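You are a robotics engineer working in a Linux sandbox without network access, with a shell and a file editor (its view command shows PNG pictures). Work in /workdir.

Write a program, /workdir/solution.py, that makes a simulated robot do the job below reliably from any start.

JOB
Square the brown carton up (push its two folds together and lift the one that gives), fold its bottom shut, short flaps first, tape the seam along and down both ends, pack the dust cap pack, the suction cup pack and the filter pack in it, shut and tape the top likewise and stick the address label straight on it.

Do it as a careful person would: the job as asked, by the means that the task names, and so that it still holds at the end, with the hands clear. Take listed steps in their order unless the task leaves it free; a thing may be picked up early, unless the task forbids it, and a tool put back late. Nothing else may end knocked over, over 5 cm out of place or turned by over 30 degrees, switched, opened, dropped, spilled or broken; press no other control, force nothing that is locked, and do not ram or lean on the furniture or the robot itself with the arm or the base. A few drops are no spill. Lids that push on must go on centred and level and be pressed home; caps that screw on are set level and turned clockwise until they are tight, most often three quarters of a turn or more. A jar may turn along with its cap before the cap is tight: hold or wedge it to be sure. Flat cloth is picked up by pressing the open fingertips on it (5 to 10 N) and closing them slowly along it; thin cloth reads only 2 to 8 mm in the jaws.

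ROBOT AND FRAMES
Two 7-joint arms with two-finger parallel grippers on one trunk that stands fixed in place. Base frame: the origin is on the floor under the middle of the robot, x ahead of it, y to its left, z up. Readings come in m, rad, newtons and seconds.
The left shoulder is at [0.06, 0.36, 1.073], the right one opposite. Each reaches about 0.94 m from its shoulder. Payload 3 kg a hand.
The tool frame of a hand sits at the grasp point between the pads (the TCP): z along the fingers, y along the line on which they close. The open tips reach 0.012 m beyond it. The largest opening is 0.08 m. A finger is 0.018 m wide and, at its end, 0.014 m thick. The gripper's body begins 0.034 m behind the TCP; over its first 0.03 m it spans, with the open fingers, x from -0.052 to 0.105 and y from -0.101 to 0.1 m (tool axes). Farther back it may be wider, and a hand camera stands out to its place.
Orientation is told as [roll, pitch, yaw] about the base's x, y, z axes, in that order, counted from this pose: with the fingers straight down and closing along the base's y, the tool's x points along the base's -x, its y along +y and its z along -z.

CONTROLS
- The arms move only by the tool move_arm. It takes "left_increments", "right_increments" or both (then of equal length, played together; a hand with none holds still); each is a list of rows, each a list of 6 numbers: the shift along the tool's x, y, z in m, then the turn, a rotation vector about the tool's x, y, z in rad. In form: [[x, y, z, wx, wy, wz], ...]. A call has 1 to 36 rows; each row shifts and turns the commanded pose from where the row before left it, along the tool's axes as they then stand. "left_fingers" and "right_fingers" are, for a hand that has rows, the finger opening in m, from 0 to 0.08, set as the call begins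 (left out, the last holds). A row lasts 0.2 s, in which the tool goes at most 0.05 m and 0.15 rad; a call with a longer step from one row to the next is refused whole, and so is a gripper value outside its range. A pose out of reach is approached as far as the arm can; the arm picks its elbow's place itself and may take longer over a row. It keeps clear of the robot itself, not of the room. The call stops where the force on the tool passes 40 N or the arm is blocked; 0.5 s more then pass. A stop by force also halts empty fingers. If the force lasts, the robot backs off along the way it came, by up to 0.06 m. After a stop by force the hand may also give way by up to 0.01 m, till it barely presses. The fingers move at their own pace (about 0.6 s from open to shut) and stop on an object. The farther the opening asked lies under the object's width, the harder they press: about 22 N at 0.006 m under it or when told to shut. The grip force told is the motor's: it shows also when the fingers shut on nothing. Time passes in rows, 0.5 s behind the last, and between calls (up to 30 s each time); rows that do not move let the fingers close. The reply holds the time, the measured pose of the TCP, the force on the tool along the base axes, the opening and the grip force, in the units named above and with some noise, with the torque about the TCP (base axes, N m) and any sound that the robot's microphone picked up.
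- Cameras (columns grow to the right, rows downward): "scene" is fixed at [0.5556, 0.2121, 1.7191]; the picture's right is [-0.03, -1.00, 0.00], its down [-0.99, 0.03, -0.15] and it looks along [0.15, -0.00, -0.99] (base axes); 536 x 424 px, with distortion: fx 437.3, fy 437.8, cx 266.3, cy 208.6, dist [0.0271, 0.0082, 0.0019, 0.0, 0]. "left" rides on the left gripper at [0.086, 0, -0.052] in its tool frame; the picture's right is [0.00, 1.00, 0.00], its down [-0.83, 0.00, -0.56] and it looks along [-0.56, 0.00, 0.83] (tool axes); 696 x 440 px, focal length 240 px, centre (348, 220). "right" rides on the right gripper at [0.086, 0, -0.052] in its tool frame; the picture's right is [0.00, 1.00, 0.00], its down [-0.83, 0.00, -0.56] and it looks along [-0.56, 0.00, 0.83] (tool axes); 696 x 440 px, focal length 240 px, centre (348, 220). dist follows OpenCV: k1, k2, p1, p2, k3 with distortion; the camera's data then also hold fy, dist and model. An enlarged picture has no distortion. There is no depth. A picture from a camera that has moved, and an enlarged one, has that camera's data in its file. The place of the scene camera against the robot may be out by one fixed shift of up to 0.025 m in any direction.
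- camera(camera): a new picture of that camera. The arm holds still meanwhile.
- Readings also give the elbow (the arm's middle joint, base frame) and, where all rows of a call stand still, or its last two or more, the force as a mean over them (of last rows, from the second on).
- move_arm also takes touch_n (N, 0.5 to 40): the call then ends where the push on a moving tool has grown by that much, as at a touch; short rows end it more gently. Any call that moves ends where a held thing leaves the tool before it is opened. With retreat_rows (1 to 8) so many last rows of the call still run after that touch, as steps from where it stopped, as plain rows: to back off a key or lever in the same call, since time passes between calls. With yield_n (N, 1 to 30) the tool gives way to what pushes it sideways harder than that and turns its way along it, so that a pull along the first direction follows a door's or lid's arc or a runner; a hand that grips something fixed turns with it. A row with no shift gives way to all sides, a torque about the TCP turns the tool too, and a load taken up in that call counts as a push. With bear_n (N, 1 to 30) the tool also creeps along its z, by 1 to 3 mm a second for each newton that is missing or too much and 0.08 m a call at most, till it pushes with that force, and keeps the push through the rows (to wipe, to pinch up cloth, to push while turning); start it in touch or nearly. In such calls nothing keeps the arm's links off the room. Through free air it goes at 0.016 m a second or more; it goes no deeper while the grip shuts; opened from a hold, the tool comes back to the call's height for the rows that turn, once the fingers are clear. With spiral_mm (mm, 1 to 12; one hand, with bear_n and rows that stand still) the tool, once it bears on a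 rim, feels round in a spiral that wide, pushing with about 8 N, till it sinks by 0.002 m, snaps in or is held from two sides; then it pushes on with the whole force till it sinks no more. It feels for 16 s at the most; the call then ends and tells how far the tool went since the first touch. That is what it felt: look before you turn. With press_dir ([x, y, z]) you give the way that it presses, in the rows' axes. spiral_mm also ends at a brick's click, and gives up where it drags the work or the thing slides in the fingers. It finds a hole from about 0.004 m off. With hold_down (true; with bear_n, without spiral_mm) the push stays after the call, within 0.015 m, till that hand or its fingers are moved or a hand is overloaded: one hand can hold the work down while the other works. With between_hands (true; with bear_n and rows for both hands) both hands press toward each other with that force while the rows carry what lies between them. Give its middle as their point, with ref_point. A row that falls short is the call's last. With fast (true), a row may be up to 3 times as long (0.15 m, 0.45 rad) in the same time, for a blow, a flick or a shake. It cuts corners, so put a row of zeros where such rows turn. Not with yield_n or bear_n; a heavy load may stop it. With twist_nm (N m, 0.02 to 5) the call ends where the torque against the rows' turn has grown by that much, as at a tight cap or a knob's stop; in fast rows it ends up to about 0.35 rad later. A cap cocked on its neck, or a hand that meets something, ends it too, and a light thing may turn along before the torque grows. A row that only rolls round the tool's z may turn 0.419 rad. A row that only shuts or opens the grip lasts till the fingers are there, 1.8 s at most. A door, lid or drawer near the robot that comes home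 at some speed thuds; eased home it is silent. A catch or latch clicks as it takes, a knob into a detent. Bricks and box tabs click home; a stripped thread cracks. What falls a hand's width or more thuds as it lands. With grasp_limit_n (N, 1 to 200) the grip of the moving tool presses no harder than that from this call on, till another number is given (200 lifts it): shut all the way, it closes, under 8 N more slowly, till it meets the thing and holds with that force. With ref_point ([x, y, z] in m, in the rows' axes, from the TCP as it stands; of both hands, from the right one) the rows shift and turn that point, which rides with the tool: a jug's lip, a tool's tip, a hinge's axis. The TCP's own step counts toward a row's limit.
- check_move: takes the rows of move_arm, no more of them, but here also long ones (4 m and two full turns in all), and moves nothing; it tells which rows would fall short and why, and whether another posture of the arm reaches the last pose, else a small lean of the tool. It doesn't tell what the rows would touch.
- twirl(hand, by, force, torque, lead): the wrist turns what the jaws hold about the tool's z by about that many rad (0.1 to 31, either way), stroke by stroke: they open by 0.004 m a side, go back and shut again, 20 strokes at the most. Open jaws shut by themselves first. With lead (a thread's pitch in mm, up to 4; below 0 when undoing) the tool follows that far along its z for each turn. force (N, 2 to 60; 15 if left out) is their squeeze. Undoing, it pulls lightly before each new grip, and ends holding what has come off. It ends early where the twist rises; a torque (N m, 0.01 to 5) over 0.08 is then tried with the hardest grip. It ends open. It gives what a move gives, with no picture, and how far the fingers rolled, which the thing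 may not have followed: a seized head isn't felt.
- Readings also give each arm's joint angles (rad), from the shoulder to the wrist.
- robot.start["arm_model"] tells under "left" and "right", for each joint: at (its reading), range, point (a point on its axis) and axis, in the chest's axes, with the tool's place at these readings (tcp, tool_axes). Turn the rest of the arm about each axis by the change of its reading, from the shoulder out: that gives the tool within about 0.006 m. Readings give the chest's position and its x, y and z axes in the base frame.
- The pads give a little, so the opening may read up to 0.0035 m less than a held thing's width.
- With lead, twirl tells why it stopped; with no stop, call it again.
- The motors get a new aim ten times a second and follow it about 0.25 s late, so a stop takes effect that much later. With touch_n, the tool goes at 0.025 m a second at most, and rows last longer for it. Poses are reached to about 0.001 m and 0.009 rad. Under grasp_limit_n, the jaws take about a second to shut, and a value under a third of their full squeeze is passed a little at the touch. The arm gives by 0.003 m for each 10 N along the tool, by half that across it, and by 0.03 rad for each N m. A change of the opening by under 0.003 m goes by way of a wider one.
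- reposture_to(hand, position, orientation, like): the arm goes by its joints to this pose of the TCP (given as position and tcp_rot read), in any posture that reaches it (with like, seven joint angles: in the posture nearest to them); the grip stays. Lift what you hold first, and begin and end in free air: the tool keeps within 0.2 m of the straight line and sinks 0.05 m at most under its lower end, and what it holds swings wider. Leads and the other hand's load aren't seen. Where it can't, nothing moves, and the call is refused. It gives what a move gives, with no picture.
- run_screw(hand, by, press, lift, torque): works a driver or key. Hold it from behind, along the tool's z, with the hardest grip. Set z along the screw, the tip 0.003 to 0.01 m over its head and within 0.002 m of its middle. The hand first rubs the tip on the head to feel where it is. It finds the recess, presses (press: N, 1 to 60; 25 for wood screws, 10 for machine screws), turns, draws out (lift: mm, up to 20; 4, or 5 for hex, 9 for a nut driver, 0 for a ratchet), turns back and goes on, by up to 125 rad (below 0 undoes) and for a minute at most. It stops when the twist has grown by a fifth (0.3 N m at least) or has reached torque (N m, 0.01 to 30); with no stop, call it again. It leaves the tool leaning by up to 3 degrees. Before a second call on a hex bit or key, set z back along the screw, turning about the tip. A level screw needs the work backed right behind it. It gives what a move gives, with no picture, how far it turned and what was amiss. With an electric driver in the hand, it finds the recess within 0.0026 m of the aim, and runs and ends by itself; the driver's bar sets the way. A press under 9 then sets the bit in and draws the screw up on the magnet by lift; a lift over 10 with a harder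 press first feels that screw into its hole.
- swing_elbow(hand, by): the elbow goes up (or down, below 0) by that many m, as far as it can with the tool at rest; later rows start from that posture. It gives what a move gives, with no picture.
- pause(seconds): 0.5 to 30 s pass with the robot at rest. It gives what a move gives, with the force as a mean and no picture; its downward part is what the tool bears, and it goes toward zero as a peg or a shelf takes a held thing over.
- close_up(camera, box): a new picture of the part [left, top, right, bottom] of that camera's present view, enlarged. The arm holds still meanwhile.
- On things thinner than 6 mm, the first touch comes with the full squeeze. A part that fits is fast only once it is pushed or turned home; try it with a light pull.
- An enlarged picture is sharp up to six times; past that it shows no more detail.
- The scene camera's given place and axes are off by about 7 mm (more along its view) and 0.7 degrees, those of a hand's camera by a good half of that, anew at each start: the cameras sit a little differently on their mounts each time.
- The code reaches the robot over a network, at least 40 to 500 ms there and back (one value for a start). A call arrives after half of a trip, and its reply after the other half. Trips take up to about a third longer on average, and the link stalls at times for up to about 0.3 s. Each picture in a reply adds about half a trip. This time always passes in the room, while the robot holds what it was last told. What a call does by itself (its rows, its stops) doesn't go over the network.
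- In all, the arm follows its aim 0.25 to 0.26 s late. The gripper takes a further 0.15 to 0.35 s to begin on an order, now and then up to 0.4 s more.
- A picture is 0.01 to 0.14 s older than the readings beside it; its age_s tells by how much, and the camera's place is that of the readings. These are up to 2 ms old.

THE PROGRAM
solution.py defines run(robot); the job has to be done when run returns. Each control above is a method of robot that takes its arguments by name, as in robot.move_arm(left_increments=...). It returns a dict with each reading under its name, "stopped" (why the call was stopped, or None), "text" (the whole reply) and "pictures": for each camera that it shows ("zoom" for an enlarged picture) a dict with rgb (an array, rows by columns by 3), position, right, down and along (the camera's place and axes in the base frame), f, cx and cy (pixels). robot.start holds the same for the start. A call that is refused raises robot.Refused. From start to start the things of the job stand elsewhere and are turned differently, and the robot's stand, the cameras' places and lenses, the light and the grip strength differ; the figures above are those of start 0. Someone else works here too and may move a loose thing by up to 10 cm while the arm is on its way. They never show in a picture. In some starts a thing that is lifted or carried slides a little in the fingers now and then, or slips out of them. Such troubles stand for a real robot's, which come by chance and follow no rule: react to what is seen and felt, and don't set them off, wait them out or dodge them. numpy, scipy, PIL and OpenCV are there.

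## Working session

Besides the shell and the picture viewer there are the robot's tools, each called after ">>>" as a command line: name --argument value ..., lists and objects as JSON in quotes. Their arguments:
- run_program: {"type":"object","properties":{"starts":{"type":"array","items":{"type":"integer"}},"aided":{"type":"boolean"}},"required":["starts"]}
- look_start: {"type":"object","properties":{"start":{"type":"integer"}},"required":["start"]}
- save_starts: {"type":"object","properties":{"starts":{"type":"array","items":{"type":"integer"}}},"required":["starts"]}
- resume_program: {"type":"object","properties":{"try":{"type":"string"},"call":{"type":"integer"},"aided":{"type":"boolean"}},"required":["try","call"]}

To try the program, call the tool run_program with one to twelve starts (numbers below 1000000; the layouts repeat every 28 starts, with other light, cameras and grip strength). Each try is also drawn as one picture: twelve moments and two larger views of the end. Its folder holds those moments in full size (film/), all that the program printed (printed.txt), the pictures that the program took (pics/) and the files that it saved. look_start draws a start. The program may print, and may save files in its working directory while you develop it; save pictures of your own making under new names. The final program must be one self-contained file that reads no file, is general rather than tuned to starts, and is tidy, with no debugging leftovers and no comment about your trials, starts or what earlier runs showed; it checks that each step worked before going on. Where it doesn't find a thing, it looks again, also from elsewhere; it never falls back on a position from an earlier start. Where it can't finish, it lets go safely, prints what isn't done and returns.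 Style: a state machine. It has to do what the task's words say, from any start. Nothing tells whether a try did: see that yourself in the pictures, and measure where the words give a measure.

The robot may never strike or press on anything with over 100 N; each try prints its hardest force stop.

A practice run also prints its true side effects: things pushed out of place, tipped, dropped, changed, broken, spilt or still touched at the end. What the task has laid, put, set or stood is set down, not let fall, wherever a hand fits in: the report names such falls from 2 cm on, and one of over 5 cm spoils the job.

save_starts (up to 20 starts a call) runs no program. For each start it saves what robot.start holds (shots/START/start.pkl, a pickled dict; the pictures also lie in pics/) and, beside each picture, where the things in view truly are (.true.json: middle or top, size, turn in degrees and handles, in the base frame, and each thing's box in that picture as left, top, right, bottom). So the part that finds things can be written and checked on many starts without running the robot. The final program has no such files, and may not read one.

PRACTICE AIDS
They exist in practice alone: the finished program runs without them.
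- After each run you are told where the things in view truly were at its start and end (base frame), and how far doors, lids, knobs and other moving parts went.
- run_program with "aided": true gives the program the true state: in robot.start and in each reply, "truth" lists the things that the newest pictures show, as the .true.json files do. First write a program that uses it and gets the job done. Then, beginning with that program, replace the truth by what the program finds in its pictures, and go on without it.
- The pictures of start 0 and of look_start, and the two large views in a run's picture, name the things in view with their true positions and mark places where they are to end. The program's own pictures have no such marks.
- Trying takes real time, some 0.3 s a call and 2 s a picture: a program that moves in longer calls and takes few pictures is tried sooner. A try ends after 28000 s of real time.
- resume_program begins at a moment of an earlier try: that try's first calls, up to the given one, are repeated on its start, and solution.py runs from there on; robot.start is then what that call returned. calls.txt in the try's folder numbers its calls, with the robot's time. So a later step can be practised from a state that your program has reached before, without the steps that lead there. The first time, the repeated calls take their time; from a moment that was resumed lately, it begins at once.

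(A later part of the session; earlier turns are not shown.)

```bash
cd /workdir; cat src/b4_sight.py src/d0_packs.py
```

```text
# ---------------------------------------------------------------- looking

# Places (x, y, z, yaw) from which the hands see the whole table.
OVERVIEWS = ({'left': (0.6, 0.47, 1.08, 0), 'right': (0.6, 0.03, 1.08, 0)},
             {'left': (0.72, 0.33, 1.08, -80), 'right': (0.66, -0.16, 1.08, 60)},
             {'left': (0.62, 0.68, 1.1, -20), 'right': (0.66, 0.05, 1.1, 165)})
NEAR = (0.11, 0.11, 30)
FINGER = ((-0.002, 0.014), (0.017, 0.014), (-0.002, -0.008), (0.04, -0.034), (0.01, -0.034))


def side_axes(hand, across, toward, slant):
    """A hand at its side of the carton, pointing along `toward` and inward, its camera outside."""
    outward = SIDE[hand] * across
    return axes(toward * sin(slant) - outward * cos(slant), outward)


def apart(one, other):
    return np.linalg.norm((one.middle - other.middle)[:2])


class Sight(Arms):

    def __init__(self, robot):
        super().__init__(robot)
        self.mount = {hand: np.zeros(4) for hand in HANDS}
        self.wood = {hand: np.zeros(3, np.float32) for hand in HANDS}
        self.table = None

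    def view(self, hand, hide_fingers=True):
        """A new picture from that hand, with colours told against the table's and the hands left out."""
        picture = self.call('camera', camera=hand)['pictures'][hand]
        p, R = self.pose(hand)
        view = View(picture['rgb'], vec(*picture['position']) + R @ self.mount[hand][:3],
                    np.column_stack([picture[key] for key in ('right', 'down', 'along')]) @ rot(Z, self.mount[hand][3]),
                    picture['f'], vec(picture['cx'], picture['cy']))
        view.colour -= self.wood[hand]
        for side in (-1, 1) if hide_fingers else ():
            view.hide(p + np.array([(x, side * (self.gap(hand) / 2 + y), z) for x in (-0.013, 0.013) for y, z in FINGER]) @ R.T)
        other = HANDS[hand == 'left']
        for part in np.split(hand_points(self.pose(other), self.gap(other)), [len(BODY)]):
            view.hide(part)
        return view

    def overview(self, places, hands=HANDS):
        self.travel({hand: (vec(*places[hand][:3]), down(places[hand][3])) for hand in hands}, fingers=0.08)
        return [self.view(hand) for hand in hands]

    def calibrate(self, hand):
        """Measures how that hand's camera sits on it."""
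        self.mount[hand] = np.zeros(4)
        for places in OVERVIEWS:
            self.travel({hand: (vec(*places[hand][:3]), down(places[hand][3]))}, fingers=0.08)
            error = mount_error(self.view(hand, False), self.pose(hand))
            if error is not None:
                self.mount[hand] = error
                return
        raise Trouble(f'the {hand} camera does not show its fingers')

    def search(self, what, fit, least, hands=HANDS, seen=()):
        """Tries the views at hand, then looks over the table from one side after another, until the fit is good."""
        fits = []
        for places in (None,) * bool(seen) + OVERVIEWS:
            fits.append(fit(self.overview(places, hands) if places else seen))
            if fits[-1][1] > least:
                break
        found, contrast = max(fits, key=lambda result: result[1])
        require(contrast > 0.7 * least, f'the {what} is not to be seen')
        return found

    def track(self, what, guess, look, fit, least, hands=HANDS):
        """Looks at a thing from near; follows it if it has been moved, and searches for it if it is gone.

        A faint fit will do where it confirms what was seen before."""
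        for _ in range(4):
            found, contrast = fit(look(guess), guess, NEAR)
            confirmed = apart(found, guess) < 0.012 and abs(found.yaw - guess.yaw) < 5
            if contrast < least * (0.6 if confirmed else 1):
                found = self.search(what, lambda views: fit(views, guess, (0.17, 0.22, 50)), 0.7 * least, hands)
            elif apart(found, guess) < 0.04 and abs(found.yaw - guess.yaw) < 15:
                return found
            guess = found
        raise Trouble(f'the {what} is not to be seen clearly')

    def find_table(self, views):
        def fit(views):
            return locate(views, TABLE_EDGES, (0.55, -0.18, 0), (0.15, 0.15, 0), (0.01, 0.01, 1), 0.003)

        near, right, _ = self.search('table', fit, 0.12, seen=views)
        self.table = Table(near, right, right + TABLE_LENGTH)
        points = grid((near + 0.18, right + 0.5, TABLE), (0.15, 0.45, 0), (0.01, 0.01, 1))
        for hand, view in zip(HANDS, views):
            pixels = view.pixels(points)
            wood = np.median(sample(view.colour, pixels)[sample(view.open, pixels) > 0.99], axis=0) * np.float32([0, 1, 1])
            self.wood[hand] += wood
            view.colour -= wood

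    def find_flat(self, guess):
        def look(flat):
            self.travel({'left': (level(flat.middle - 0.1 * X, 1.02), down())}, fingers=0.08)
            return [self.view('left')]

        return self.track('flat carton', guess, look, flat_in, 0.2)

    def look_at(self, carton, hands=HANDS):
        self.travel({hand: (level(carton.hull.at(0, SIDE[hand] * 0.12), TABLE + carton.size[2] + 0.16),
                            side_axes(hand, carton.across, -Z, 90)) for hand in hands}, fingers=0.08)
        return [self.view(hand) for hand in hands]

    def find_carton(self, guess, hands=HANDS, stances=()):
        """The carton, in the stance of the guess or in whichever of these fits best."""
        def fit(views, near, spans):
            fits = [carton_in(views, near.as_in(stance), spans) for stance in stances or [guess.stance]]
            return max(fits, key=lambda found: found[1])

        return self.track('carton', guess, lambda carton: self.look_at(carton, hands), fit, 0.17, hands)

    def missing_tape(self, carton):
        """The name of a face on which the tape does not show all along, if there is one."""
        top = carton.at(up=LONG_CREASE + CARD / 2)
        views = self.look_at(carton)
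        if not all(tape_shows(views, top + along * carton.along, carton.across) for along in np.linspace(-0.1, 0.1, 9)):
            return 'seam'
        self.withdraw('right')
        for name, way in (('near end', -1), ('far end', 1)):
            self.travel({'left': (level(carton.at(way * 0.13), top[2] + 0.06), down(carton.yaw - 90 - way * 90))})
            views = [self.view('left')]
            if not all(tape_shows(views, top + way * (LONG + CARD) / 2 * carton.along - depth * Z, carton.across) for depth in (0.015, 0.035)):
                return name
        return None


# ---------------------------------------------------------------- handling the packs

def pose_cost(hand, pose, opening, obstacles):
    """Zero for a pose with room and reach to spare; None if the hand cannot take it."""
    reach = min(reach_left(hand, pose), reach_left(hand, (pose[0] + 0.05 * Z, pose[1])))
    if reach < 0.005:
        return None
    points = hand_points(pose, opening)
    room = min([points[:, 2].min() - TABLE] + [block.distance(points) for block in obstacles])
    return None if room < 0.005 else 150 * max(0, 0.013 - room) + 30 * max(0, 0.02 - reach)


def ranked(choices, cost_of):
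    """The choices whose cost is not None, cheapest first."""
    rated = [(cost_of(choice), choice) for choice in choices]
    return [choice for cost, choice in sorted((r for r in rated if r[0] is not None), key=lambda r: r[0])]


class Grasp:
    """A grasp of a pack across its width, from above: pitched about the closing line, rolled about the pack's length."""

    def __init__(self, hand, flip, pitch=0, roll=0, slide=0.0):
        self.hand, self.flip, self.pitch, self.roll, self.slide = hand, flip, pitch, roll, slide
        self.effort = abs(pitch) / 30 + abs(roll) / 15 + abs(slide) / 0.04

    def opening(self, pack):
        return min(0.08, pack.size[1] + 0.018 + 0.0005 * abs(self.roll))

    def holding(self, pack):
        """The tool's pose once the pack, at this place, lies true between the pads."""
        yaw, depth = pack.yaw + self.flip, 0.002 + 0.0003 * abs(self.roll) + 0.0001 * abs(self.pitch)
        p = pack.at(up=pack.size[2] / 2 - depth) - self.slide * heading(yaw)
        return p, rot(heading(yaw + 90), self.pitch) @ down(yaw)

    def aimed(self, pack):
        p, R = self.holding(pack)
        return p, rot(pack.along, self.roll) @ R

    def cost(self, pack, obstacles, setting_down=False):
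        cost = pose_cost(self.hand, self.holding(pack) if setting_down else self.aimed(pack), self.opening(pack), obstacles)
        return None if cost is None else cost + self.effort


PLAIN_GRASPS = [Grasp(hand, flip) for hand in HANDS for flip in (0, 180)]
ALL_GRASPS = [Grasp(hand, flip, pitch, roll, slide) for hand in HANDS for flip in (0, 180)
              for pitch in (0, -12, 12, -24, 24) for roll in (0, -10, 10) for slide in (0, -0.02, 0.02)]

# Where each pack goes in the carton: the grasp's slide, the hand's place along the carton, and its roll toward the far end.
PLACES = {'dust cap pack': (0.015, 0.043, 36), 'suction cup pack': (0.0, -0.002, 0), 'filter pack': (0.0, -0.002, 0)}


def shapes(name):
    """The pack's size when it lies flat, on its side and on its end."""
    length, width, height = PACKS[name]
    return (length, width, height), (length, height, width), (width, height, length)


class Packing(Sticking):

    def __init__(self, robot):
        super().__init__(robot)
        self.packs, self.packed, self.carried = {}, {}, None
        self.flat = self.carton = self.gun = self.label = None

    def spot_pack(self, name, views, area, sizes):
        """The pack in these views and how clearly it shows; the gun and the standing carton have like colours."""
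        views = [view.near(view.open > 0, 0) for view in views]
        for view in views:
            for block in [self.gun] + ([self.carton.hull] if self.carton else []):
                view.hide(corners(block))
        pack, contrast, density = pack_in(views, name, area, sizes)
        return pack, min(contrast, 2 * density)

    def search_pack(self, name, sizes, seen=()):
        area = (self.table.near - 0.02, self.table.right - 0.05, self.table.near + 0.42, self.table.left)
        return self.search(name, lambda views: self.spot_pack(name, views, area, sizes), 0.17, seen=seen)

    def find_pack(self, name, hand, pose):
        """Looks for the pack with that hand, which ends at this pose."""
        def come():
            self.withdraw(*[other for other in HANDS if other != hand])
            self.travel({hand: pose}, fingers=0.08)

        come()
        before = self.packs[name]
        area = np.r_[before.middle[:2] - 0.13, before.middle[:2] + 0.13].clip(self.table.right - 0.05)
        pack, clearness = self.spot_pack(name, [self.view(hand)], area, [before.size])
        if clearness < 0.27:
            pack = self.search_pack(name, shapes(name))
            come()
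        return Block(pack.middle, wrap(pack.yaw, before.yaw, 180), pack.size)

    def fixtures(self):
        return [self.label, Block(self.label.at(0.026), self.label.yaw, FEEDER), self.gun]

    def obstacles(self, but=None):
        others = [pack for name, pack in self.packs.items() if name != but]
        return others + self.fixtures() + [self.carton.hull if self.carton else self.flat]

    def in_the_way(self, pack):
        """Whether the pack lies where the carton and the hands will work, or out of reach behind that."""
        zones = [Block(self.spot + vec(0.02, 0.16, 0), 0, (0.3, 0.77, 0.04)), Block(self.spot + vec(0.3, 0.26, 0), 0, (0.3, 0.6, 0.04))]
        return min(zone.gap_to(pack) for zone in zones) < 0.003

    def free(self, pack, obstacles, room):
        outline = pack.outline()
        return (outline[:, 0].min() > self.table.near - 0.003 and self.table.right - 0.003 < outline[:, 1].min()
                and outline[:, 1].max() < self.table.left and min(block.gap_to(pack) for block in obstacles) > room)

    def packing_grasp(self, name, pack):
        grasps = [Grasp('left', flip, slide=PLACES[name][0]) for flip in (0, 180)]
        return next(iter(ranked(grasps, lambda grasp: grasp.cost(pack, self.obstacles(name)))), None)

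    def plan_move(self, name, parking):
        """A grasp of the pack and a place to set it down: out of the way if parking, else fit for the packing grasp."""
        pack, obstacles = self.packs[name], self.obstacles(name)
        grasps = ranked(ALL_GRASPS, lambda grasp: grasp.cost(pack, obstacles))[:20]

        def slot_cost(slot):
            if not self.free(slot, obstacles, 0.025) or parking and self.in_the_way(slot):
                return None
            grasp = self.packing_grasp(name, slot)
            if grasp is None:
                return 3 + slot.middle[0] if parking else None
            return grasp.cost(slot, obstacles) + slot.middle[0] + 0.5 * np.linalg.norm(slot.middle - self.spot)

        rows = np.r_[self.table.right + np.arange(0.025, 0.2, 0.015), self.spot[1] + np.arange(0.58, 0.75, 0.04)]
        slots = ranked([Block((x, y), yaw, pack.size) for x in self.table.near + np.arange(0.05, 0.32, 0.02) for y in rows
                        for yaw in (0, 90, 180, 270)] if grasps else [], slot_cost)
        options = []
        for grasp in grasps:
            for slot in slots:
                cost = grasp.cost(slot, obstacles, True)
                if cost is not None and cost < grasp.effort + 0.3:
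                    options.append((grasp.cost(pack, obstacles) + slot_cost(slot), grasp, slot))
                    break
        return min(options, key=lambda option: option[0])[1:] if options else None

    def plan_slide(self, name):
        """A fingertip pose on the pack, and a short slide after which the pack is easy to grasp."""
        pack, obstacles = self.packs[name], self.obstacles(name)

        def fingertip(hand, yaw, lean, nearer):
            point = pack.at(up=pack.size[2] / 2 + 0.0002 * abs(lean)) - nearer * X
            return hand, placed(point, TIP, rot(heading(yaw + 90), lean) @ down(yaw))

        def touch_cost(touch, shift=0 * Z):
            hand, (p, R) = touch
            cost = pose_cost(hand, (p + shift, R), 0.01, obstacles)
            return None if cost is None else cost + 1 + R[2, 2]

        touches = [touch for nearer in (0, 0.014) for touch in ranked(
            [fingertip(hand, yaw, lean, nearer) for hand in HANDS for yaw in range(0, 360, 20) for lean in range(-40, 41, 10)], touch_cost)]
        room = min(0.005, min(block.gap_to(pack) for block in obstacles) - 0.001)
        for length in (0.03, 0.05, 0.08, 0.11, 0.15):
            for angle in sorted(range(0, 360, 15), key=cos):
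                shift = length * heading(angle)
                way = [Block(pack.middle + share * shift, pack.yaw, pack.size) for share in sweep(0, 1, 0.01 / length)]
                if all(self.free(place, obstacles, room) for place in way) and any(
                        (grasp.cost(way[-1], obstacles) or 0) < 0.1 and grasp.cost(way[-1], obstacles) is not None for grasp in PLAIN_GRASPS):
                    for touch in touches:
                        if None not in (touch_cost(touch, shift / 2), touch_cost(touch, shift)):
                            return *touch, shift
        return None

    def hover(self, name, hand, pose):
        """Looks at the pack from above the pose; tells whether it still lies where it was seen before."""
        before = self.packs[name]
        pack = self.packs[name] = self.find_pack(name, hand, (pose[0] + 0.14 * Z, pose[1]))
        return apart(pack, before) < 0.008 and abs(pack.yaw - before.yaw) < 8 and (pack.size == before.size).all()

    def lift(self, name, grasp):
        pack, hand = self.packs[name], grasp.hand
        p, R = grasp.aimed(pack)
        self.go(hand, (p + 0.045 * Z, R), fingers=grasp.opening(pack))
        self.carried = name, grasp
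        require(not self.go(hand, (p, R), step=0.005, touch_n=8), 'something is in the way of the fingers')
        self.grip(hand, 0.0, 6)
        self.shift(hand, 0.07 * Z, step=0.015)
        require(self.holds_pack(), f'the {name} is not in the hand')

    def holds_pack(self):
        name, grasp = self.carried
        return abs(self.gap(grasp.hand) - self.packs[name].size[1]) < 0.008 and self.reply[grasp.hand + '_grip_force'] > 8

    def set_down(self, place):
        (name, grasp), height = self.carried, ABOVE_ALL if self.carton else TABLE + 0.17
        hand, (p, R) = grasp.hand, grasp.holding(place)
        self.go(hand, self.over_table(hand, *self.pose(hand), height), self.over_table(hand, p, R, height),
                (p + 0.07 * Z, R), (p + 0.02 * Z, R))
        self.go(hand, (p - 0.008 * Z, R), step=0.002, touch_n=3)
        require(self.holds_pack(), f'the {name} is not in the hand')
        self.grip(hand, min(0.08, self.gap(hand) + 0.016), 4)
        self.packs[name], self.carried = place, None
        self.shift(hand, 0.05 * Z, step=0.02)

    def move_pack(self, name, parking):
        """Sets the pack down in a better place; tells whether there was a way to try."""
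        plan = self.plan_move(name, parking)
        if plan and self.hover(name, plan[0].hand, plan[0].aimed(self.packs[name])):
            self.lift(name, plan[0])
            self.set_down(plan[1])
        return bool(plan)

    def slide_pack(self, name):
        """Draws the pack out of a tight place with a fingertip; tells whether there was a way to try."""
        plan, before = self.plan_slide(name), self.packs[name]
        if plan and self.hover(name, *plan[:2]):
            hand, (p, R), shift = plan
            pack = self.packs[name]
            self.go(hand, (p + pack.middle - before.middle + 0.015 * Z, R), fingers=0.01)
            self.shift(hand, -0.025 * Z, step=0.002, touch_n=2)
            self.shift(hand, 0 * Z, hold=3, bear_n=5, press=-Z)
            self.shift(hand, shift, step=0.006, bear_n=5, press=-Z)
            self.shift(hand, 0.04 * Z, step=0.01)
            self.packs[name] = Block(pack.middle + shift, pack.yaw, pack.size)
        return bool(plan)

    def improve(self, names, parking):
        """One step toward a better place for one of these packs; failing that, a neighbour makes way.

        Tells whether there was a step to try."""
        neighbours = [other for other in self.packs if other not in names
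                      and any(self.packs[other].gap_to(self.packs[name]) < 0.08 for name in names)]
        return any(any(self.move_pack(name, parking) for name in group) or any(map(self.slide_pack, group))
                   for group in (names, neighbours))
```

```bash
cd /workdir; cat src/c0_moves.py
```

```text
# ---------------------------------------------------------------- handling the carton

ASKEW = 25
COVERED = 46  # From this angle on, a long flap presses risen short flaps down instead of jamming on them.

TIP = vec(0, 0, 0.012)
UPPER_EDGE, LOWER_EDGE = vec(-0.009, 0, 0.012), vec(0.009, 0, 0.012)
INNER_EDGE = vec(0, 0.04, 0.0115)
ROLLER = vec(-0.1786, -0.032, 0.004)
GUN_HOLD = Hold(turn=-12)

# Joint angles in which the arms leave each other room while the left one tapes and the right one holds the seam.
POSTURE = {'left': (-0.2, 0.8, 0.7, 1.4, -0.5, 0.9, -0.4), 'right': (0.35, 0.9, 0.3, 1.0, 0.65, 1.0, -1.52)}
WRIST_TURNED_OVER = (-0.2, 0.6, 0.6, 1.7, -2.55, 0.3, 0.6)


def sliding_way(first, last, fixtures, packs):
    """Places on a way from the first to the last, bowed so that it keeps clear of other things."""
    def way(bow):
        return [Block(first.middle + s * (last.middle - first.middle) + sin(180 * s) * bow,
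                      first.yaw + s * (last.yaw - first.yaw), first.size) for s in np.linspace(0, 1, 9)]

    def room(way, block):
        return np.clip(min(block.gap_to(place) for place in way[1:-1]), -0.01, 0.01)

    ways = [way(0 * X)] + [way(size * heading(angle)) for size in (0.015, 0.03) for angle in range(90, 271, 45)]
    return max(ways, key=lambda way: sum(5 * room(way, block) for block in fixtures) + sum(room(way, pack) for pack in packs))


def gun_grasp(gun, up=0.0, hold=GUN_HOLD, along=-0.037):
    return hold.placed(gun.handle(along, up), np.zeros(3), down(wrap(gun.yaw, -25, 180)))


def label_grasp(label, back=0.0, up=0.0):
    R = axes(label.along * cos(30) - Z * sin(30), -label.across)
    return placed(level(label.at(-0.015 - back), TABLE + LABEL[2] + 0.002 + up), vec(0, 0, 0.031), R)


def on_long_flap(hand, carton, angle, reach=0.055, gap=0.0, slant=43):
    """A fingertip on the outside of that hand's long flap, folded in by the angle, this far from its crease."""
    outward = SIDE[hand] * carton.across
    flap, normal = Z * cos(angle) - outward * sin(angle), outward * cos(angle) + Z * sin(angle)
    R = side_axes(hand, rot(Z, -ASKEW if hand == 'right' else 0) @ carton.across, -Z, slant)
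    gap += CARD / 2 + (0.009 * abs(normal @ R[:, 0]) if reach < FLAP else 0)
    point = carton.at(0.038, SIDE[hand] * SHORT / 2, LONG_CREASE) + reach * flap + gap * normal
    return placed(point, TIP + vec(0, -0.014 * np.sign(R[:, 1] @ carton.along), 0), R)


def folding_right_flap(carton, first, last):
    """The right hand's way between these angles of its long flap. Halfway it leans well back, to leave the left hand room."""
    marks = (29, COVERED, 62)
    return [on_long_flap('right', carton, a, np.interp(a, marks, (FLAP, 0.068, 0.06)), 0, np.interp(a, marks, (50, 35, 43)))
            for a in sweep(first, last, 3)]


def spoke(flat, angle):
    """The direction from the flat carton's lower crease to its left fold, once that is lifted by the angle."""
    return Z * sin(angle) - flat.along * cos(angle)


def both(pose_of, values):
    """The ways of both hands through pose_of(hand, value)."""
    return {hand: [pose_of(hand, value) for value in values] for hand in HANDS}


def sweep(first, last, step):
    return np.linspace(first, last, max(1, math.ceil(abs(last - first) / step)) + 1)[1:]


class Handling(Sight):

    def over_table(self, hand, p, R, height):
        """The pose at this height and well in from the table's edge: things are not carried over the floor."""
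        return within_reach(hand, vec(max(p[0], self.table.near + 0.14), p[1], height), R)

    def drag(self, way):
        """Slides the flat carton through these places under the left hand's fingertips."""
        def pose(flat, up):
            creep = np.clip(0.8 * (flat.yaw - way[0].yaw), -20, 20)
            return placed(flat.at(0.025, 0, 0.0045 + up), TIP, down(flat.yaw + 90 + creep))

        self.go('left', pose(way[0], 0.1), pose(way[0], 0.015), fingers=0.08)
        self.shift('left', -0.025 * Z, step=0.002, touch_n=3)
        self.shift('left', 0 * Z, hold=5, bear_n=8, press=-Z)
        up = self.pose('left')[0][2] - pose(way[0], 0)[0][2]
        self.go('left', *[pose(flat, up) for flat in way[1:]], step=0.007, turn=0.03, bear_n=8, press=-Z)
        self.shift('left', 0.03 * Z, step=0.01)

    def lifter(self, flat, point, tilt):
        """The left hand with the inside of its left fingertip at this point of the carton's left fold."""
        return placed(point, INNER_EDGE, rot(flat.across, -tilt) @ down(flat.yaw + 90))

    def push_open(self, flat):
        """Pushes the folds together and lifts the left one, until its long wall stands nearly upright."""
        def stop(out, up):
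            return level(flat.at(FLAT[0] / 2 + out), TABLE + up), rot(flat.across, 48) @ down(flat.yaw)

        def lifter(up):
            return self.lifter(flat, level(flat.at(-FLAT[0] / 2 - 0.012), TABLE + up), 10)

        def lift(first, last):
            start = self.point('left', INNER_EDGE) - LONG * spoke(flat, first)
            push = self.force('left') @ spoke(flat, first)
            require(first < 20 or push > 1, 'the fold slipped off the finger')
            inward = np.clip(0.0006 * (np.interp(last, [16, 28, 80], [20, 9, 7]) - push), -0.004, 0.004)
            self.go('left', *[self.lifter(flat, start + (LONG - inward * (a - first) / (last - first)) * spoke(flat, a),
                                          np.interp(a, [0, 30, 50, 75], [10, 20, 20, 6]))
                              for a in sweep(first, last, min(2, (last - first) / 3))])

        self.move({'left': [lifter(0.1), lifter(0.012)], 'right': [stop(0.025, 0.15), stop(0.025, 0.025)]},
                  fingers={'left': 0.08, 'right': 0.04})
        for hand, up in (('left', 0.001), ('right', 0.003)):
            self.shift(hand, -0.018 * Z, step=0.001, touch_n=2)
            self.shift(hand, up * Z)
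        self.shift_both(lambda h: (0.026 if h == 'left' else -0.011) * flat.along, step=0.003)
        angles = (0, 1, 3, 6, 9, 12, 15, 19, 24, 30, 38, 46, 54, 62, 69, 75)
        for first, last in zip(angles, angles[1:]):
            try:
                lift(first, last)
            except Trouble:
                self.shift('left', 0 * Z, hold=4, bear_n=6, press=-spoke(flat, last))
                lift(min(last - 1, math.degrees(math.asin((self.point('left', INNER_EDGE)[2] - TABLE - 0.006) / LONG))), last)
        self.shift('left', 0 * Z, hold=5, bear_n=8, press=-spoke(flat, 85))
        self.go('right', *[(self.pose('right')[0] + out * flat.along + up * Z, None) for out, up in ((0.025, 0.005), (0.1, 0.12))])

    def bend_walls(self, flat, farthest):
        """Bends the opened carton well past square and keeps it there, so that it springs back to square.

        The left fingertip rides on the upper left edge; the right hand props the upper right one."""
        def arc(first, last, share=1.0):
            start = self.point('left', INNER_EDGE)
            return [start + LONG * (spoke(flat, a) - spoke(flat, first)) * vec(share, share, 1) for a in sweep(first, last, 1.5)]

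        def lifter(points):
            return [self.lifter(flat, point, 6) for point in points]

        def prop(point):
            return placed(point + (SHORT + 0.003) * flat.along, vec(-0.009, 0, 0), side_axes('right', -flat.along, -Z, 42))

        def bear(first, last, newtons):
            self.go('left', *lifter(arc(first, last)), hold=3, bear_n=newtons, press=-spoke(flat, (first + last) / 2))

        def angle():
            return 90 + math.degrees(math.acos(min(1, (self.point('left', INNER_EDGE)[2] - TABLE - 0.002) / LONG)))

        self.go('right', (level(flat.at(0.42), 1.0), side_axes('right', -flat.along, -Z, 60)))
        for first in (82, 92, 102):
            bear(first, first + 10, 6)
        way = arc(angle(), farthest, 0.8)
        self.go('right', prop(way[-1] + 0.04 * flat.along), prop(way[-1]), step=0.02)
        self.go('left', *lifter(way))
        self.call('pause', seconds=30)
        way = arc(angle(), 122)
        self.move({'left': lifter(way), 'right': [prop(point) for point in way]})
        bear(angle(), 110, 4)
        bear(angle(), 91, 4)
        self.shift('left', 0.012 * Z, step=0.001)
        self.shift('left', 0.08 * Z)

    def carry(self, carton, goal, tip, grip=(0.0, 0.0)):
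        """Squeezes the long walls between both hands and sets the carton down at the goal.

        On the way it is tipped away from the robot by `tip` degrees. `grip` is where it is held: along, up."""
        lean = -55 if tip else -10

        def grasp(hand, spread, lean=lean, rise=0.0):
            toward = -Z * cos(lean) - carton.along * sin(lean)
            point = carton.at(grip[0], SIDE[hand] * (SHORT / 2 + CARD / 2 + spread), grip[1] + rise)
            return placed(point, UPPER_EDGE, side_axes(hand, carton.across, toward, 42))

        self.move({h: [grasp(h, 0.06, lean / 2, 0.14), grasp(h, 0.035, rise=0.04), grasp(h, 0.018)] for h in HANDS}, fingers=0.04)
        self.move(both(grasp, [0.003]), step=0.003)
        squeeze = dict(bear_n=7, between_hands=True)
        self.shift_both(lambda h: 0 * Z, hold=10, **squeeze)
        held = {hand: self.pose(hand) for hand in HANDS}
        width = (self.point('left', UPPER_EDGE) - self.point('right', UPPER_EDGE)) @ carton.across
        require(abs(width - SHORT) < 0.02, 'the carton is not between the hands')

        def carried(hand, state):
            middle, yaw, angle = state
            turn = rot(Z, yaw - carton.yaw) @ rot(carton.across, angle)
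            return middle + turn @ (held[hand][0] - carton.middle), turn @ held[hand][1]

        high = TABLE + 0.18 if tip else carton.middle[2] + 0.015
        way = [(level(carton.middle, high), carton.yaw, 0)]
        way += [(level(carton.middle + s * (goal.middle - carton.middle), high),
                 carton.yaw + s * (goal.yaw - carton.yaw), tip * s) for s in sweep(0, 1, 1 / 15)]
        self.move(both(carried, way + [(goal.at(up=0.008), goal.yaw, tip)]), step=0.015, **squeeze)
        for up in (0.003, 0.001, -0.001, -0.003, -0.005, -0.007):
            self.move(both(carried, [(goal.at(up=up), goal.yaw, tip)]), step=0.001, hold=3, **squeeze)
            if self.force('left')[2] + self.force('right')[2] > 2:
                break
        self.shift_both(lambda h: SIDE[h] * 0.012 * goal.across, step=0.003)
        self.shift_both(lambda h: SIDE[h] * 0.03 * goal.across + 0.09 * Z)

    def fold_short_flaps(self, carton):
        """Each hand bends one short flap in well past level, so that it springs back less."""
        def pose(hand, angle, reach=0.04, gap=0.0):
            outward, lean = SIDE[hand] * carton.along, np.interp(angle, [20, 90], [0, 15])
            R = axes(-Z * cos(lean) - outward * sin(lean), SIDE[hand] * carton.across)
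            flap, normal = Z * cos(angle) - outward * sin(angle), outward * cos(angle) + Z * sin(angle)
            gap += CARD / 2 + 0.007 * abs(sin(angle - 90 + lean))
            point = carton.at(SIDE[hand] * LONG / 2, 0, SHORT_CREASE) + reach * flap + gap * normal
            return placed(point, vec(0, -0.047 * np.sign(R[:, 1] @ outward), 0.012), R)

        self.move({h: [(level(self.pose(h)[0], carton.middle[2] + 0.19), None), pose(h, 0, 0.14, 0.014), pose(h, 0, 0.045, 0.014)]
                   for h in HANDS}, fingers=0.08)
        self.move(both(pose, sweep(-5, 124, 5)))
        self.call('pause', seconds=6)
        self.move(both(pose, sweep(124, 55, 8)))
        self.shift_both(lambda h: 0.09 * Z)

    def take_seam_posture(self, carton):
        """Brings the right hand above its long flap, in the posture that leaves the left arm room."""
        above = within_reach('right', *on_long_flap('right', carton, 0, 0.15, 0.025))
        rising = within_reach('right', level(self.pose('right')[0], above[0][2]), self.pose('right')[1])
        self.move({'left': [(carton.at(0.03, 0.2, 0.19), None)], 'right': [(None, None), rising, above]},
                  fingers={'left': 0.08, 'right': 0.002}, slack=0.03)
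        self.take_posture('right', above, POSTURE['right'])

    def cover_short_flaps(self, carton):
        """The left hand keeps the short flaps down until the right long flap covers them.

        That flap is first led by its edge, pressing down, so that the light carton does not slide."""
        def on_edge(angle, gap=0.0):
            return on_long_flap('right', carton, angle, FLAP, gap, 50)

        def holding(up):
            return placed(carton.at(0, 0.052, SHORT_CREASE + CARD / 2 + up), UPPER_EDGE, side_axes('left', carton.across, -Z, 102))

        self.take_seam_posture(carton)
        self.go('right', within_reach('right', *on_long_flap('right', carton, 0, 0.11, 0.025)), on_edge(0, 0.02))
        self.go('left', holding(0.13), holding(0.045), fingers=0.08)
        self.go('left', holding(-0.002), step=0.004)
        self.go('right', on_edge(0, -0.005), step=0.003)
        self.shift('right', 0 * Z, hold=5, bear_n=10, press=-Z)
        angle = 3
        while angle < 29 and (offset := self.pose('right')[0] - on_edge(angle)[0])[2] > -0.006:
            first, angle = angle, angle + 13
            self.go('right', *[(on_edge(a)[0] + offset, None) for a in sweep(first, angle, 2)],
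                    bear_n=10, press=-Z * cos(angle) - carton.across * sin(angle))
        self.go('right', *folding_right_flap(carton, angle, COVERED))
        self.go('left', holding(0.125), step=0.015)

    def shut_right_flap(self, carton, left_angle):
        """The left hand waits behind its own flap, which stands at that angle, while the right one folds on."""
        self.go('left', on_long_flap('left', carton, left_angle, 0.115, 0.035), on_long_flap('left', carton, left_angle, gap=0.015),
                fingers=0.03)
        require(not self.go('right', *folding_right_flap(carton, COVERED, 84), touch_n=20), 'the long flap is jammed')
        self.go('right', *folding_right_flap(carton, 84, 90))
        self.shift('right', 0 * Z, hold=6, bear_n=12, press=-Z, hold_down=True)
        sunk = folding_right_flap(carton, 84, 90)[-1][0][2] - self.pose('right')[0][2]
        require(self.force('right')[2] > 3 and sunk < 0.01, 'the finger has slipped off the long flap')

    def shut_left_flap(self, carton, left_angle):
        """The right hand ends on the seam and keeps both flaps shut."""
        self.go('left', *[on_long_flap('left', carton, a) for a in sweep(left_angle - 5, 92, 4)], hold=2)
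        self.shift('left', 0 * Z, hold=6, bear_n=15, press=-Z, hold_down=True)
        to_seam = (carton.middle - self.point('right', LOWER_EDGE)) @ carton.across
        self.shift('right', to_seam * carton.across, step=0.003, hold=2, bear_n=5, press=-Z, fingers=0.05)
        self.shift('right', 0 * Z, hold=8, bear_n=13, press=-Z, hold_down=True)
        self.shift('left', 0.02 * Z, step=0.004)
        self.shift('left', 0.1 * Z + 0.12 * carton.across)

    def open_left_flap(self, carton):
        """Bends the left long flap outward to make room for a hand; the right hand steadies the carton."""
        def hook(angle, reach=0.055, gap=0.0):
            flap, normal = Z * cos(angle) + carton.across * sin(angle), Z * sin(angle) - carton.across * cos(angle)
            point = carton.at(0.015, SHORT / 2, LONG_CREASE) + reach * flap + (CARD / 2 + gap) * normal
            return placed(point, LOWER_EDGE, side_axes('left', carton.across, -Z, 70))

        def pinch(up):
            return carton.at(-0.045, -SHORT / 2, LONG_CREASE + FLAP + up), down(carton.yaw)

        self.move({'left': [hook(0, 0.13, 0.018), hook(0, 0.055, 0.018)], 'right': [pinch(0.05), pinch(-0.012)]}, fingers=0.03)
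        self.grip('right', 0.0)
        self.shift('right', 0 * Z, hold=5, bear_n=6, press=-Z, hold_down=True)
        self.go('left', *[hook(a) for a in sweep(-10, 85, 5)])
        self.call('pause', seconds=5)
        self.go('left', *[hook(a) for a in sweep(85, 35, 10)], hook(35, 0.1, 0.04))
        self.grip('right', 0.03, 3)
        self.shift_both(lambda h: 0.08 * Z + (h == 'left') * 0.12 * carton.across)

    def lower_into(self, carton, along, roll, height):
        """Sets the held pack down in the carton, with the hand rolled toward the far end and its camera over the open flap."""
        R = rot(carton.across, -roll) @ rot(carton.along, 10) @ axes(-Z, carton.across)
        end = level(carton.at(along, 0.001 + 0.004 * roll / 35), height)
        lead = 0.01 * roll / 35 * carton.along
        way = [(level(end + lead, 0.97), R), (level(end + lead, 0.85), R), (level(end, 0.835), R)]
        self.go('left', self.over_table('left', *self.pose('left'), 1.0), (level(end, 1.02), R))
        self.go('left', way[0])
        self.go('left', *way[1:], step=0.008)
        self.go('left', (end, R), step=0.002, touch_n=3)
        self.grip('left', self.gap('left') + 0.01, 4)
        self.go('left', *way[::-1], step=0.015)
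```

```bash
cd /workdir; cat src/a0_core.py; cat dev/dm.py
```

```text
import copy
import math
import re
from collections import Counter, namedtuple
from contextlib import suppress
from itertools import zip_longest

import cv2
import numpy as np
from scipy.stats import theilslopes
from scipy.spatial.transform import Rotation

X, Y, Z = np.eye(3)
HANDS = ('left', 'right')
SIDE = {'left': 1, 'right': -1}
SHOULDER = {'left': np.array([0.06, 0.36, 1.073]), 'right': np.array([0.06, -0.36, 1.073])}
FINGERS_DOWN = np.diag([-1.0, 1.0, -1.0])
TABLE, ABOVE_ALL = 0.74, 1.06
REST = {'left': (0.56, 0.58, 1.1), 'right': (0.58, -0.53, 1.1)}
AT_EASE = {'left': (-0.42, 0.0, 0.0, 2.02, 0.0, 1.14, -0.76), 'right': (-0.32, 0.0, 0.0, 2.02, 0.0, 1.14, -0.66)}


# ---------------------------------------------------------------- geometry

def vec(*values):
    return np.array(values, float)


def unit(v):
    return np.asarray(v, float) / np.linalg.norm(v)


def sin(degrees):
    return math.sin(math.radians(degrees))


def cos(degrees):
    return math.cos(math.radians(degrees))


def rot(axis, degrees):
    return cv2.Rodrigues(unit(axis) * math.radians(degrees))[0]


def heading(degrees):
    return vec(cos(degrees), sin(degrees), 0)


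def bearing(v):
    return math.degrees(math.atan2(v[1], v[0]))


def wrap(angle, middle=0.0, period=360.0):
    return (angle - middle + period / 2) % period - period / 2 + middle


def level(p, z):
    return vec(p[0], p[1], z)


def down(yaw=0.0):
    return rot(Z, yaw) @ FINGERS_DOWN


def axes(z, x):
    """The tool's axes with its z along z and its x as near to x as can be."""
    z = unit(z)
    x = unit(x - z * np.dot(x, z))
    return np.column_stack([x, np.cross(z, x), z])


def placed(point, local, R):
    """The tool pose with axes R that brings the tool's point `local` to `point`."""
    return point - R @ local, R


def tilt_and_yaw(hand, R):
    """Splits a tool orientation into a tilt and a yaw within the range of that hand's wrist."""
    axis = vec(R[1, 2], -R[0, 2], 0)
    size = np.linalg.norm(axis)
    tilt = axis / size * math.atan2(size, -R[2, 2]) if size > 1e-9 else np.zeros(3)
    upright = cv2.Rodrigues(-tilt)[0] @ R
    return np.r_[tilt, math.radians(wrap(bearing(-upright[:, 0]), -50 if hand == 'left' else 70))]


def from_tilt_and_yaw(w):
    return cv2.Rodrigues(w[:3])[0] @ down(math.degrees(w[3]))


RIM = np.array([(a, b, 0) for a in range(-2, 3) for b in range(-2, 3) if 2 in (abs(a), abs(b))]) / 4


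class Block:
    """A box that stands on the table; its size is length (along its yaw), width and height."""

    def __init__(self, middle, yaw, size):
        self.middle, self.yaw, self.size = level(middle, TABLE + size[2] / 2), yaw, np.array(size, float)
        self.axes = rot(Z, yaw)
        self.along, self.across = self.axes.T[:2]

    def at(self, along=0.0, across=0.0, up=0.0):
        return self.middle + along * self.along + across * self.across + up * Z

    def outline(self):
        """Points round its foot."""
        return level(self.middle, TABLE) + (RIM * self.size) @ self.axes.T

    def distance(self, points):
        """From the nearest of the points to the box; below zero inside."""
        beyond = ((points - self.middle) @ self.axes)
        beyond[:, :2] = abs(beyond[:, :2])
        beyond -= self.size / 2
        return float((np.linalg.norm(np.maximum(beyond, 0), axis=1) + np.minimum(beyond.max(axis=1), 0)).min())

    def gap_to(self, other):
        return min(self.distance(other.outline()), other.distance(self.outline()))


# ---------------------------------------------------------------- the arms

BODY = np.array([(side * x, y, z) for side in (-1, 1) for x, z in ((0.021, -0.034), (0.031, -0.075), (0.03, -0.108))
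                 for y in np.linspace(-0.102, 0.102, 13)]
                + [(x, y, z) for y in (-0.018, 0, 0.018)
                   for x, z in ((-0.054, -0.045), (-0.054, -0.085), (0.076, -0.062), (0.095, -0.049), (0.11, -0.069))]
                + [(0.046 * cos(a), 0.046 * sin(a), z) for a in range(0, 360, 30) for z in (-0.11, -0.16)])


def hand_points(pose, opening):
    """Points on the outside of a hand at this pose."""
    fingers = [(x, side * (opening / 2 + y), z) for x in (-0.009, 0.009) for side in (-1, 1)
               for y, z in ((0, 0.012), (0.0145, 0.012), (0.016, -0.01), (0.026, -0.022))]
    return pose[0] + np.vstack([BODY, fingers]) @ pose[1].T


def reach_left(hand, pose):
    """How much farther the arm could stretch at this pose; below zero also where the wrist cannot turn so far."""
    p, R = pose
    wrist = p - 0.2104 * R[:, 2] - SHOULDER[hand]
    depth = wrist @ R[:, 2]
    stretch = math.hypot(np.linalg.norm(wrist - depth * R[:, 2]) - 0.088, depth)
    yaw = math.degrees(tilt_and_yaw(hand, R)[3]) - bearing(wrist)
    return 0.715 - stretch if abs(yaw + 45 * SIDE[hand]) < 145 else -1.0


def within_reach(hand, p, R):
    """The pose, drawn toward the shoulder as far as the arm's length asks."""
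    while -1 < reach_left(hand, (p, R)) < 0.012:
        p = p + 0.005 * unit(level(SHOULDER[hand] - p, 0))
    return p, R


def high(hand, p, R):
    return within_reach(hand, level(p, max(p[2], ABOVE_ALL)), R)


def at_rest(hand):
    return vec(*REST[hand]), down(-20 * SIDE[hand])


class Trouble(Exception):
    """A step did not go as planned."""


class OutOfReach(Trouble):
    """An arm could not follow its way."""


def require(condition, complaint):
    if not condition:
        raise Trouble(complaint)


class Arms:
    """Moves the hands through poses (position, axes) given in the base frame."""

    def __init__(self, robot):
        self.robot = robot
        self.reply = robot.start
        self.heard = ''

    def call(self, name, **arguments):
        try:
            reply = getattr(self.robot, name)(**arguments)
        except self.robot.Refused as refusal:
            raise Trouble(f'{name} was refused: {refusal}')
        if 'left_position' in reply:
            self.reply = reply
        self.heard += ' '.join(re.findall(r'heard: (.*)', reply['text']))
        return reply

    def pose(self, hand):
        turn = Rotation.from_euler('xyz', self.reply[hand + '_tcp_rot']).as_matrix()
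        return vec(*self.reply[hand + '_position']), turn @ FINGERS_DOWN

    def point(self, hand, local):
        p, R = self.pose(hand)
        return p + R @ local

    def force(self, hand):
        return vec(*self.reply.get(hand + '_mean force', self.reply[hand + '_wrist_force']))

    def gap(self, hand):
        return self.reply[hand + '_finger_gap']

    def joint_room(self, hand, joint):
        """By how many degrees that joint (1 is at the shoulder) can still turn down and up."""
        low, high = self.robot.start['arm_model'][hand]['range'][joint - 1]
        angle = self.reply[hand + '_joint angles'][joint - 1]
        return math.degrees(angle - low), math.degrees(high - angle)

    def _stages(self, ways):
        """The poses of all hands, stage by stage; None in a pose keeps that part of the pose before."""
        stages = [{hand: self.pose(hand) for hand in ways}]
        for poses in zip_longest(*ways.values(), fillvalue=(None, None)):
            stages.append({hand: [old if new is None else new for old, new in zip(stages[-1][hand], pose)]
                           for hand, pose in zip(ways, poses)})
        return stages[1:]

    def _rows(self, stages, step, turn):
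        """Rows of equal number for all hands, and for each row the stage that it leads to."""
        now = {hand: self.pose(hand) for hand in stages[0]}
        rows, leads_to = {hand: [] for hand in now}, []
        for i, stage in enumerate(stages):
            legs, count = {}, 1
            for hand, (p1, R1) in stage.items():
                p0, R0 = now[hand]
                w0, w1 = tilt_and_yaw(hand, R0), tilt_and_yaw(hand, R1)
                if np.trace(R0.T @ R1) > 1:
                    w1[3] = wrap(w1[3], w0[3], 2 * math.pi)
                swing = np.linalg.norm(w1[:3] - w0[:3])
                angle = math.hypot(swing, abs(w1[3] - w0[3]) + swing * min(1, np.linalg.norm(w0[:3] + w1[:3]) / 4))
                count = max(count, math.ceil(np.linalg.norm(p1 - p0) / step - 0.05), math.ceil(angle / turn - 0.05))
                legs[hand] = p0, p1, w0, w1
            leads_to += [i] * count
            for hand, (p0, p1, w0, w1) in legs.items():
                for k in range(1, count + 1):
                    p, R = p0 + (p1 - p0) * k / count, from_tilt_and_yaw(w0 + (w1 - w0) * k / count)
                    before, turned = now[hand]
                    rows[hand].append([*(turned.T @ (p - before)), *Rotation.from_matrix(turned.T @ R).as_rotvec()])
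                    now[hand] = p, R
        return rows, leads_to

    def _play(self, rows, fingers, press, options):
        """Plays the rows until they end or are stopped; returns the index of the row that fell short, if one did."""
        first = next(iter(rows))
        for i in range(0, len(rows[first]), 36):
            arguments = {hand + '_increments': r[i:i + 36] for hand, r in rows.items()}
            if fingers is not None and i == 0:
                arguments.update({hand + '_fingers': fingers[hand] if isinstance(fingers, dict) else fingers for hand in rows})
            if press is not None:
                arguments['press_dir'] = (self.pose(first)[1].T @ unit(press)).tolist()
            reply = self.call('move_arm', **arguments, **options)
            short = re.search(r'out of reach.*?row (\d+)', reply['text'])
            if reply['stopped']:
                break
            if short:
                return i + int(short[1]) - 1
        return None

    def off(self, hand, pose):
        """How far the hand is from the pose; a turn counts by the arc of a point 0.15 m from its axis."""
        p, R = self.pose(hand)
        return max(np.linalg.norm(p - pose[0]), 0.15 * Rotation.from_matrix(R.T @ pose[1]).magnitude())

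    def move(self, ways, fingers=None, step=0.04, turn=0.13, hold=0, press=None, slack=0.006, **options):
        """Plays the ways {hand: [pose, ...]} together; tells whether a touch ended them.

        `press` is the direction of bear_n in the base frame; `slack` is how far short of a pose the arm may stay."""
        stages = self._stages(ways)
        for attempt in range(5):
            rows, leads_to = self._rows(stages, step, turn)
            short = self._play({hand: np.array(r + [[0.0] * 6] * hold).tolist() for hand, r in rows.items()}, fingers, press, options)
            stopped = self.reply['stopped']
            require(not stopped or 'touch_n' in options and 'as was asked' in stopped, stopped)
            if short is None:
                return bool(stopped)
            stages = stages[leads_to[min(short, len(leads_to) - 1)]:]
            while all(self.off(hand, pose) < slack for hand, pose in stages[0].items()):
                if len(stages) == 1:
                    return False
                stages = stages[1:]
            for hand in HANDS if attempt == 2 else ():
                self.raise_elbow(hand)
        raise OutOfReach('a pose was out of reach')

    def go(self, hand, *way, **options):
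        return self.move({hand: list(way)}, **options)

    def shift(self, hand, by, **options):
        return self.go(hand, (self.pose(hand)[0] + by, None), **options)

    def shift_both(self, by, **options):
        return self.move({hand: [(self.pose(hand)[0] + by(hand), None)] for hand in HANDS}, **options)

    def grip(self, hand, opening, rows=5, **options):
        self.go(hand, (None, None), fingers=opening, hold=rows - 1, **options)

    def travel(self, goals, **options):
        """Brings the hands {hand: pose} to their poses by way of a height that clears everything on the table.

        An arm that does not get there, or arrives wound up, is set at ease and comes again by its joints."""
        goals = {hand: within_reach(hand, *goal) for hand, goal in goals.items()}

        def come(hands):
            self.move({hand: [high(hand, *self.pose(hand)), high(hand, *goals[hand]), goals[hand]] for hand in hands}, slack=0.03, **options)

        with suppress(OutOfReach):
            come(goals)
        awkward = [hand for hand in goals if self.wound_up(hand) or self.off(hand, goals[hand]) > 0.03]
        for hand in awkward:
            self.ease(hand)
        for hand in awkward:
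            self.reposture(hand, high(hand, *goals[hand]), AT_EASE[hand])
            come([hand])

    def withdraw(self, *hands):
        self.travel({hand: at_rest(hand) for hand in hands})

    def wound_up(self, hand):
        """Whether the upper arm has turned far about its own axis, as it does when rows lead the elbow past the upright."""
        return min(self.joint_room(hand, 3)) < 90

    def ease(self, hand):
        """Takes the hand up and to its place of rest, and sets all joints far from their limits there."""
        self.go(hand, high(hand, *self.pose(hand)), at_rest(hand), slack=1)
        if not self.reposture(hand, at_rest(hand), AT_EASE[hand]):
            self.raise_elbow(hand)
            self.reposture(hand, at_rest(hand), AT_EASE[hand])

    def raise_elbow(self, hand):
        """Swings the elbow up as far as it goes."""
        for _ in range(2):
            with suppress(Trouble):
                self.call('swing_elbow', hand=hand, by=0.3)

    def reposture(self, hand, pose, like):
        """Goes to the pose by the joints, in the posture nearest to `like`; tells whether there was such a way."""
        turn = Rotation.from_matrix(pose[1] @ FINGERS_DOWN).as_euler('xyz')
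        try:
            reply = self.call('reposture_to', hand=hand, position=pose[0].tolist(), orientation=turn.tolist(), like=list(like))
        except Trouble:
            return False
        require(not reply['stopped'], reply['stopped'])
        return True

    def take_posture(self, hand, pose, like):
        """Changes to that posture at a pose in free air, by way of the place of rest if need be."""
        if not self.reposture(hand, pose, like):
            self.ease(hand)
            self.reposture(hand, high(hand, *pose), like)
            self.go(hand, high(hand, *pose), pose, slack=0.03)
from dv import *
import json, warnings; warnings.simplefilter('ignore')
def mkview(d): return View(d['rgb'],d['position'],d['axes'],d['focal'],d['centre'])
def picview(p): return View(p['rgb'],vec(*p['position']),np.column_stack([p[k] for k in('right','down','along')]),p['f'],vec(p['cx'],p['cy']))
def load(f):
    d=pickle.load(open(f,'rb')); d['views']={k:mkview(v) for k,v in d['views'].items()}; d['f']=f; d['what']=d.get('name'); d['run']=f.split('/')[-2]; d['k']=int(d['run'].split('start')[1]); d['name']=d['run'].replace('_start','s')+'/'+f.split('/')[-1][1:4]; return d
def dumps(tag,pat='0[7-9]*'): return [load(f) for f in sorted(glob.glob('/workdir/runs/%s/d???_%s.pkl'%(pat,tag)))]
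def sheet(ims,cols,w,names=None,out='/workdir/view/a.png'):
    L=[]
    for i,im in enumerate(ims):
        im=np.ascontiguousarray(np.clip(im,0,255).astype(np.uint8)); 
        if im.ndim==2: im=np.dstack([im]*3)
        im=cv2.resize(im,(w,int(im.shape[0]*w/im.shape[1])),interpolation=cv2.INTER_AREA)
        if names: cv2.putText(im,names[i],(4,14),0,0.45,(255,255,0),1)
        L.append(im)
    rows=[]
    for i in range(0,len(L),cols):
        r=L[i:i+cols]; h=max(x.shape[0] for x in r)
        rows.append(np.hstack([np.pad(x,((0,h-x.shape[0]),(0,0),(0,0))) for x in r]+[np.zeros((h,w,3),np.uint8)]*(cols-len(r))))
    cv2.imwrite(out,np.vstack(rows)[:,:,::-1])
def draw(v,E,im=None,col=(0,255,0),gamma=1):
    im=(255*(v.rgb/255.)**gamma).astype(np.uint8) if im is None else im
    for e in E:
        s=v.position-e[0]
        if max(e[3]@s,e[4]@s)>0: cv2.line(im,*[tuple(np.clip(v.pixels(q)*16,-1e5,1e5).round().astype(int).tolist()) for q in e[:2]],col,1,cv2.LINE_AA,4)
    return im
def shots(ks=range(36)):
    for k in ks:
        st=pickle.load(open('/workdir/shots/%d/start.pkl'%k,'rb')); T={}
        for c in ('scene','left','right'):
            j=json.load(open('/workdir/shots/%d/pics/000_%s.true.json'%(k,c)))
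            for t in (j if isinstance(j,list) else j.get('things',j.get('truth'))): T[t['name']]=t
        poses={h:(vec(*st[h+'_position']),Rotation.from_euler('xyz',st[h+'_tcp_rot']).as_matrix()@FINGERS_DOWN) for h in HANDS}
        yield dict(name='sh%d'%k,truth=T,poses=poses,views={h:picview(st['pictures'][h]) for h in HANDS},start=st,k=k)
CAL=pickle.load(open('/workdir/dev/cal.pkl','rb'))
def cal(d,key,h=None):
    h=h or key; v=d['views'][key]
    if d['run']>'080': return v
    e=CAL[d['k'],h]; R=v.axes@CAMERA_AXES.T
    return View(v.rgb,v.position+R@(e[:3]-BIAS),v.axes@rot(Z,e[3]),v.focal,v.centre)
BIAS=vec(0,0,0)
class Tr(Stub):
    def __init__(s,d): s.truth=d['truth']; s.packs={}
def ortho(v,b,z,ha,hb,res=.0005):
    A,B=np.meshgrid(np.arange(-ha,ha,res),np.arange(hb,-hb,-res))
    return sample(v.rgb.astype(np.float32),v.pixels(level(b.middle,z)+A[...,None]*b.along+B[...,None]*b.across))
def ticks(im,ha,hb,res=.0005,step=.02):
    im=np.ascontiguousarray(np.clip(im,0,255).astype(np.uint8))
    for a in np.arange(-.2,.21,step):
        x,y=int(round((a+ha)/res)),int(round((hb-a)/res))
        cv2.putText(im,'%d'%round(a*1000),(x-8,10),0,.3,(0,0,255),1); cv2.putText(im,'%d'%round(a*1000),(0,y+3),0,.3,(0,0,255),1)
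        for b in np.arange(-.2,.21,step): cv2.circle(im,(x,int(round((hb-b)/res))),1,(0,255,0),-1)
    return im
def prep(d,key,h=None,wood=vec(0,.26,.4)):
    h=h or key; v=cal(d,key,h); v.colour=v.colour-wood.astype(np.float32); p,R=d['poses'][h]; g=d['gaps'][h]
    for s in (-1,1): v.hide(p+np.array([(x,s*(g/2+y),z) for x in (-.013,.013) for y,z in ((-.002,.014),(.017,.014),(-.002,-.008),(.04,-.034),(.01,-.034))])@R.T)
    o=[x for x in HANDS if x!=h][0]; P=hand_points(d['poses'][o],d['gaps'][o])
    for part in (P[:len(BODY)],P[len(BODY):]):
        part=part[(part-v.position)@v.axes[:,2]>.03]
        if len(part)>2: v.hide(part)
    return v
def stance(d):
    g=d['guess'].stance
    if isinstance(g,Stance): return g
    n=int(d['name'][-3:]); L=[s for s in (TUBE,UPENDED,UPENDED_SHUT,ON_END,UPRIGHT,UPRIGHT_SHUT) if s[:3]==g]
    return UPRIGHT_WIDE if L[0] is UPRIGHT and n>250 else L[0]

def vw(run,n):
    f=glob.glob('/workdir/runs/%s/v%03d.pkl'%(run.replace('s','_start'),n))[0]; d=pickle.load(open(f,'rb'))
    v=View(cv2.imdecode(d['jpg'],1),d['position'],d['axes'],d['focal'],d['centre']); v.colour-=d['wood']; v.open=np.unpackbits(d['open']).reshape(440,696).astype(np.float32); v.d=d; v.name='%s/%d'%(run,n); return v
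def vws(pat,where):
    out=[]
    for f in sorted(glob.glob('/workdir/runs/%s/log.txt'%pat)):
        for l in open(f):
            w=l.split()
            if len(w)>2 and w[2]=='camera' and re.search(where,w[1]): out.append(vw(f.split('/')[-2].replace('_start','s'),int(w[0][1:])))
    return out
```

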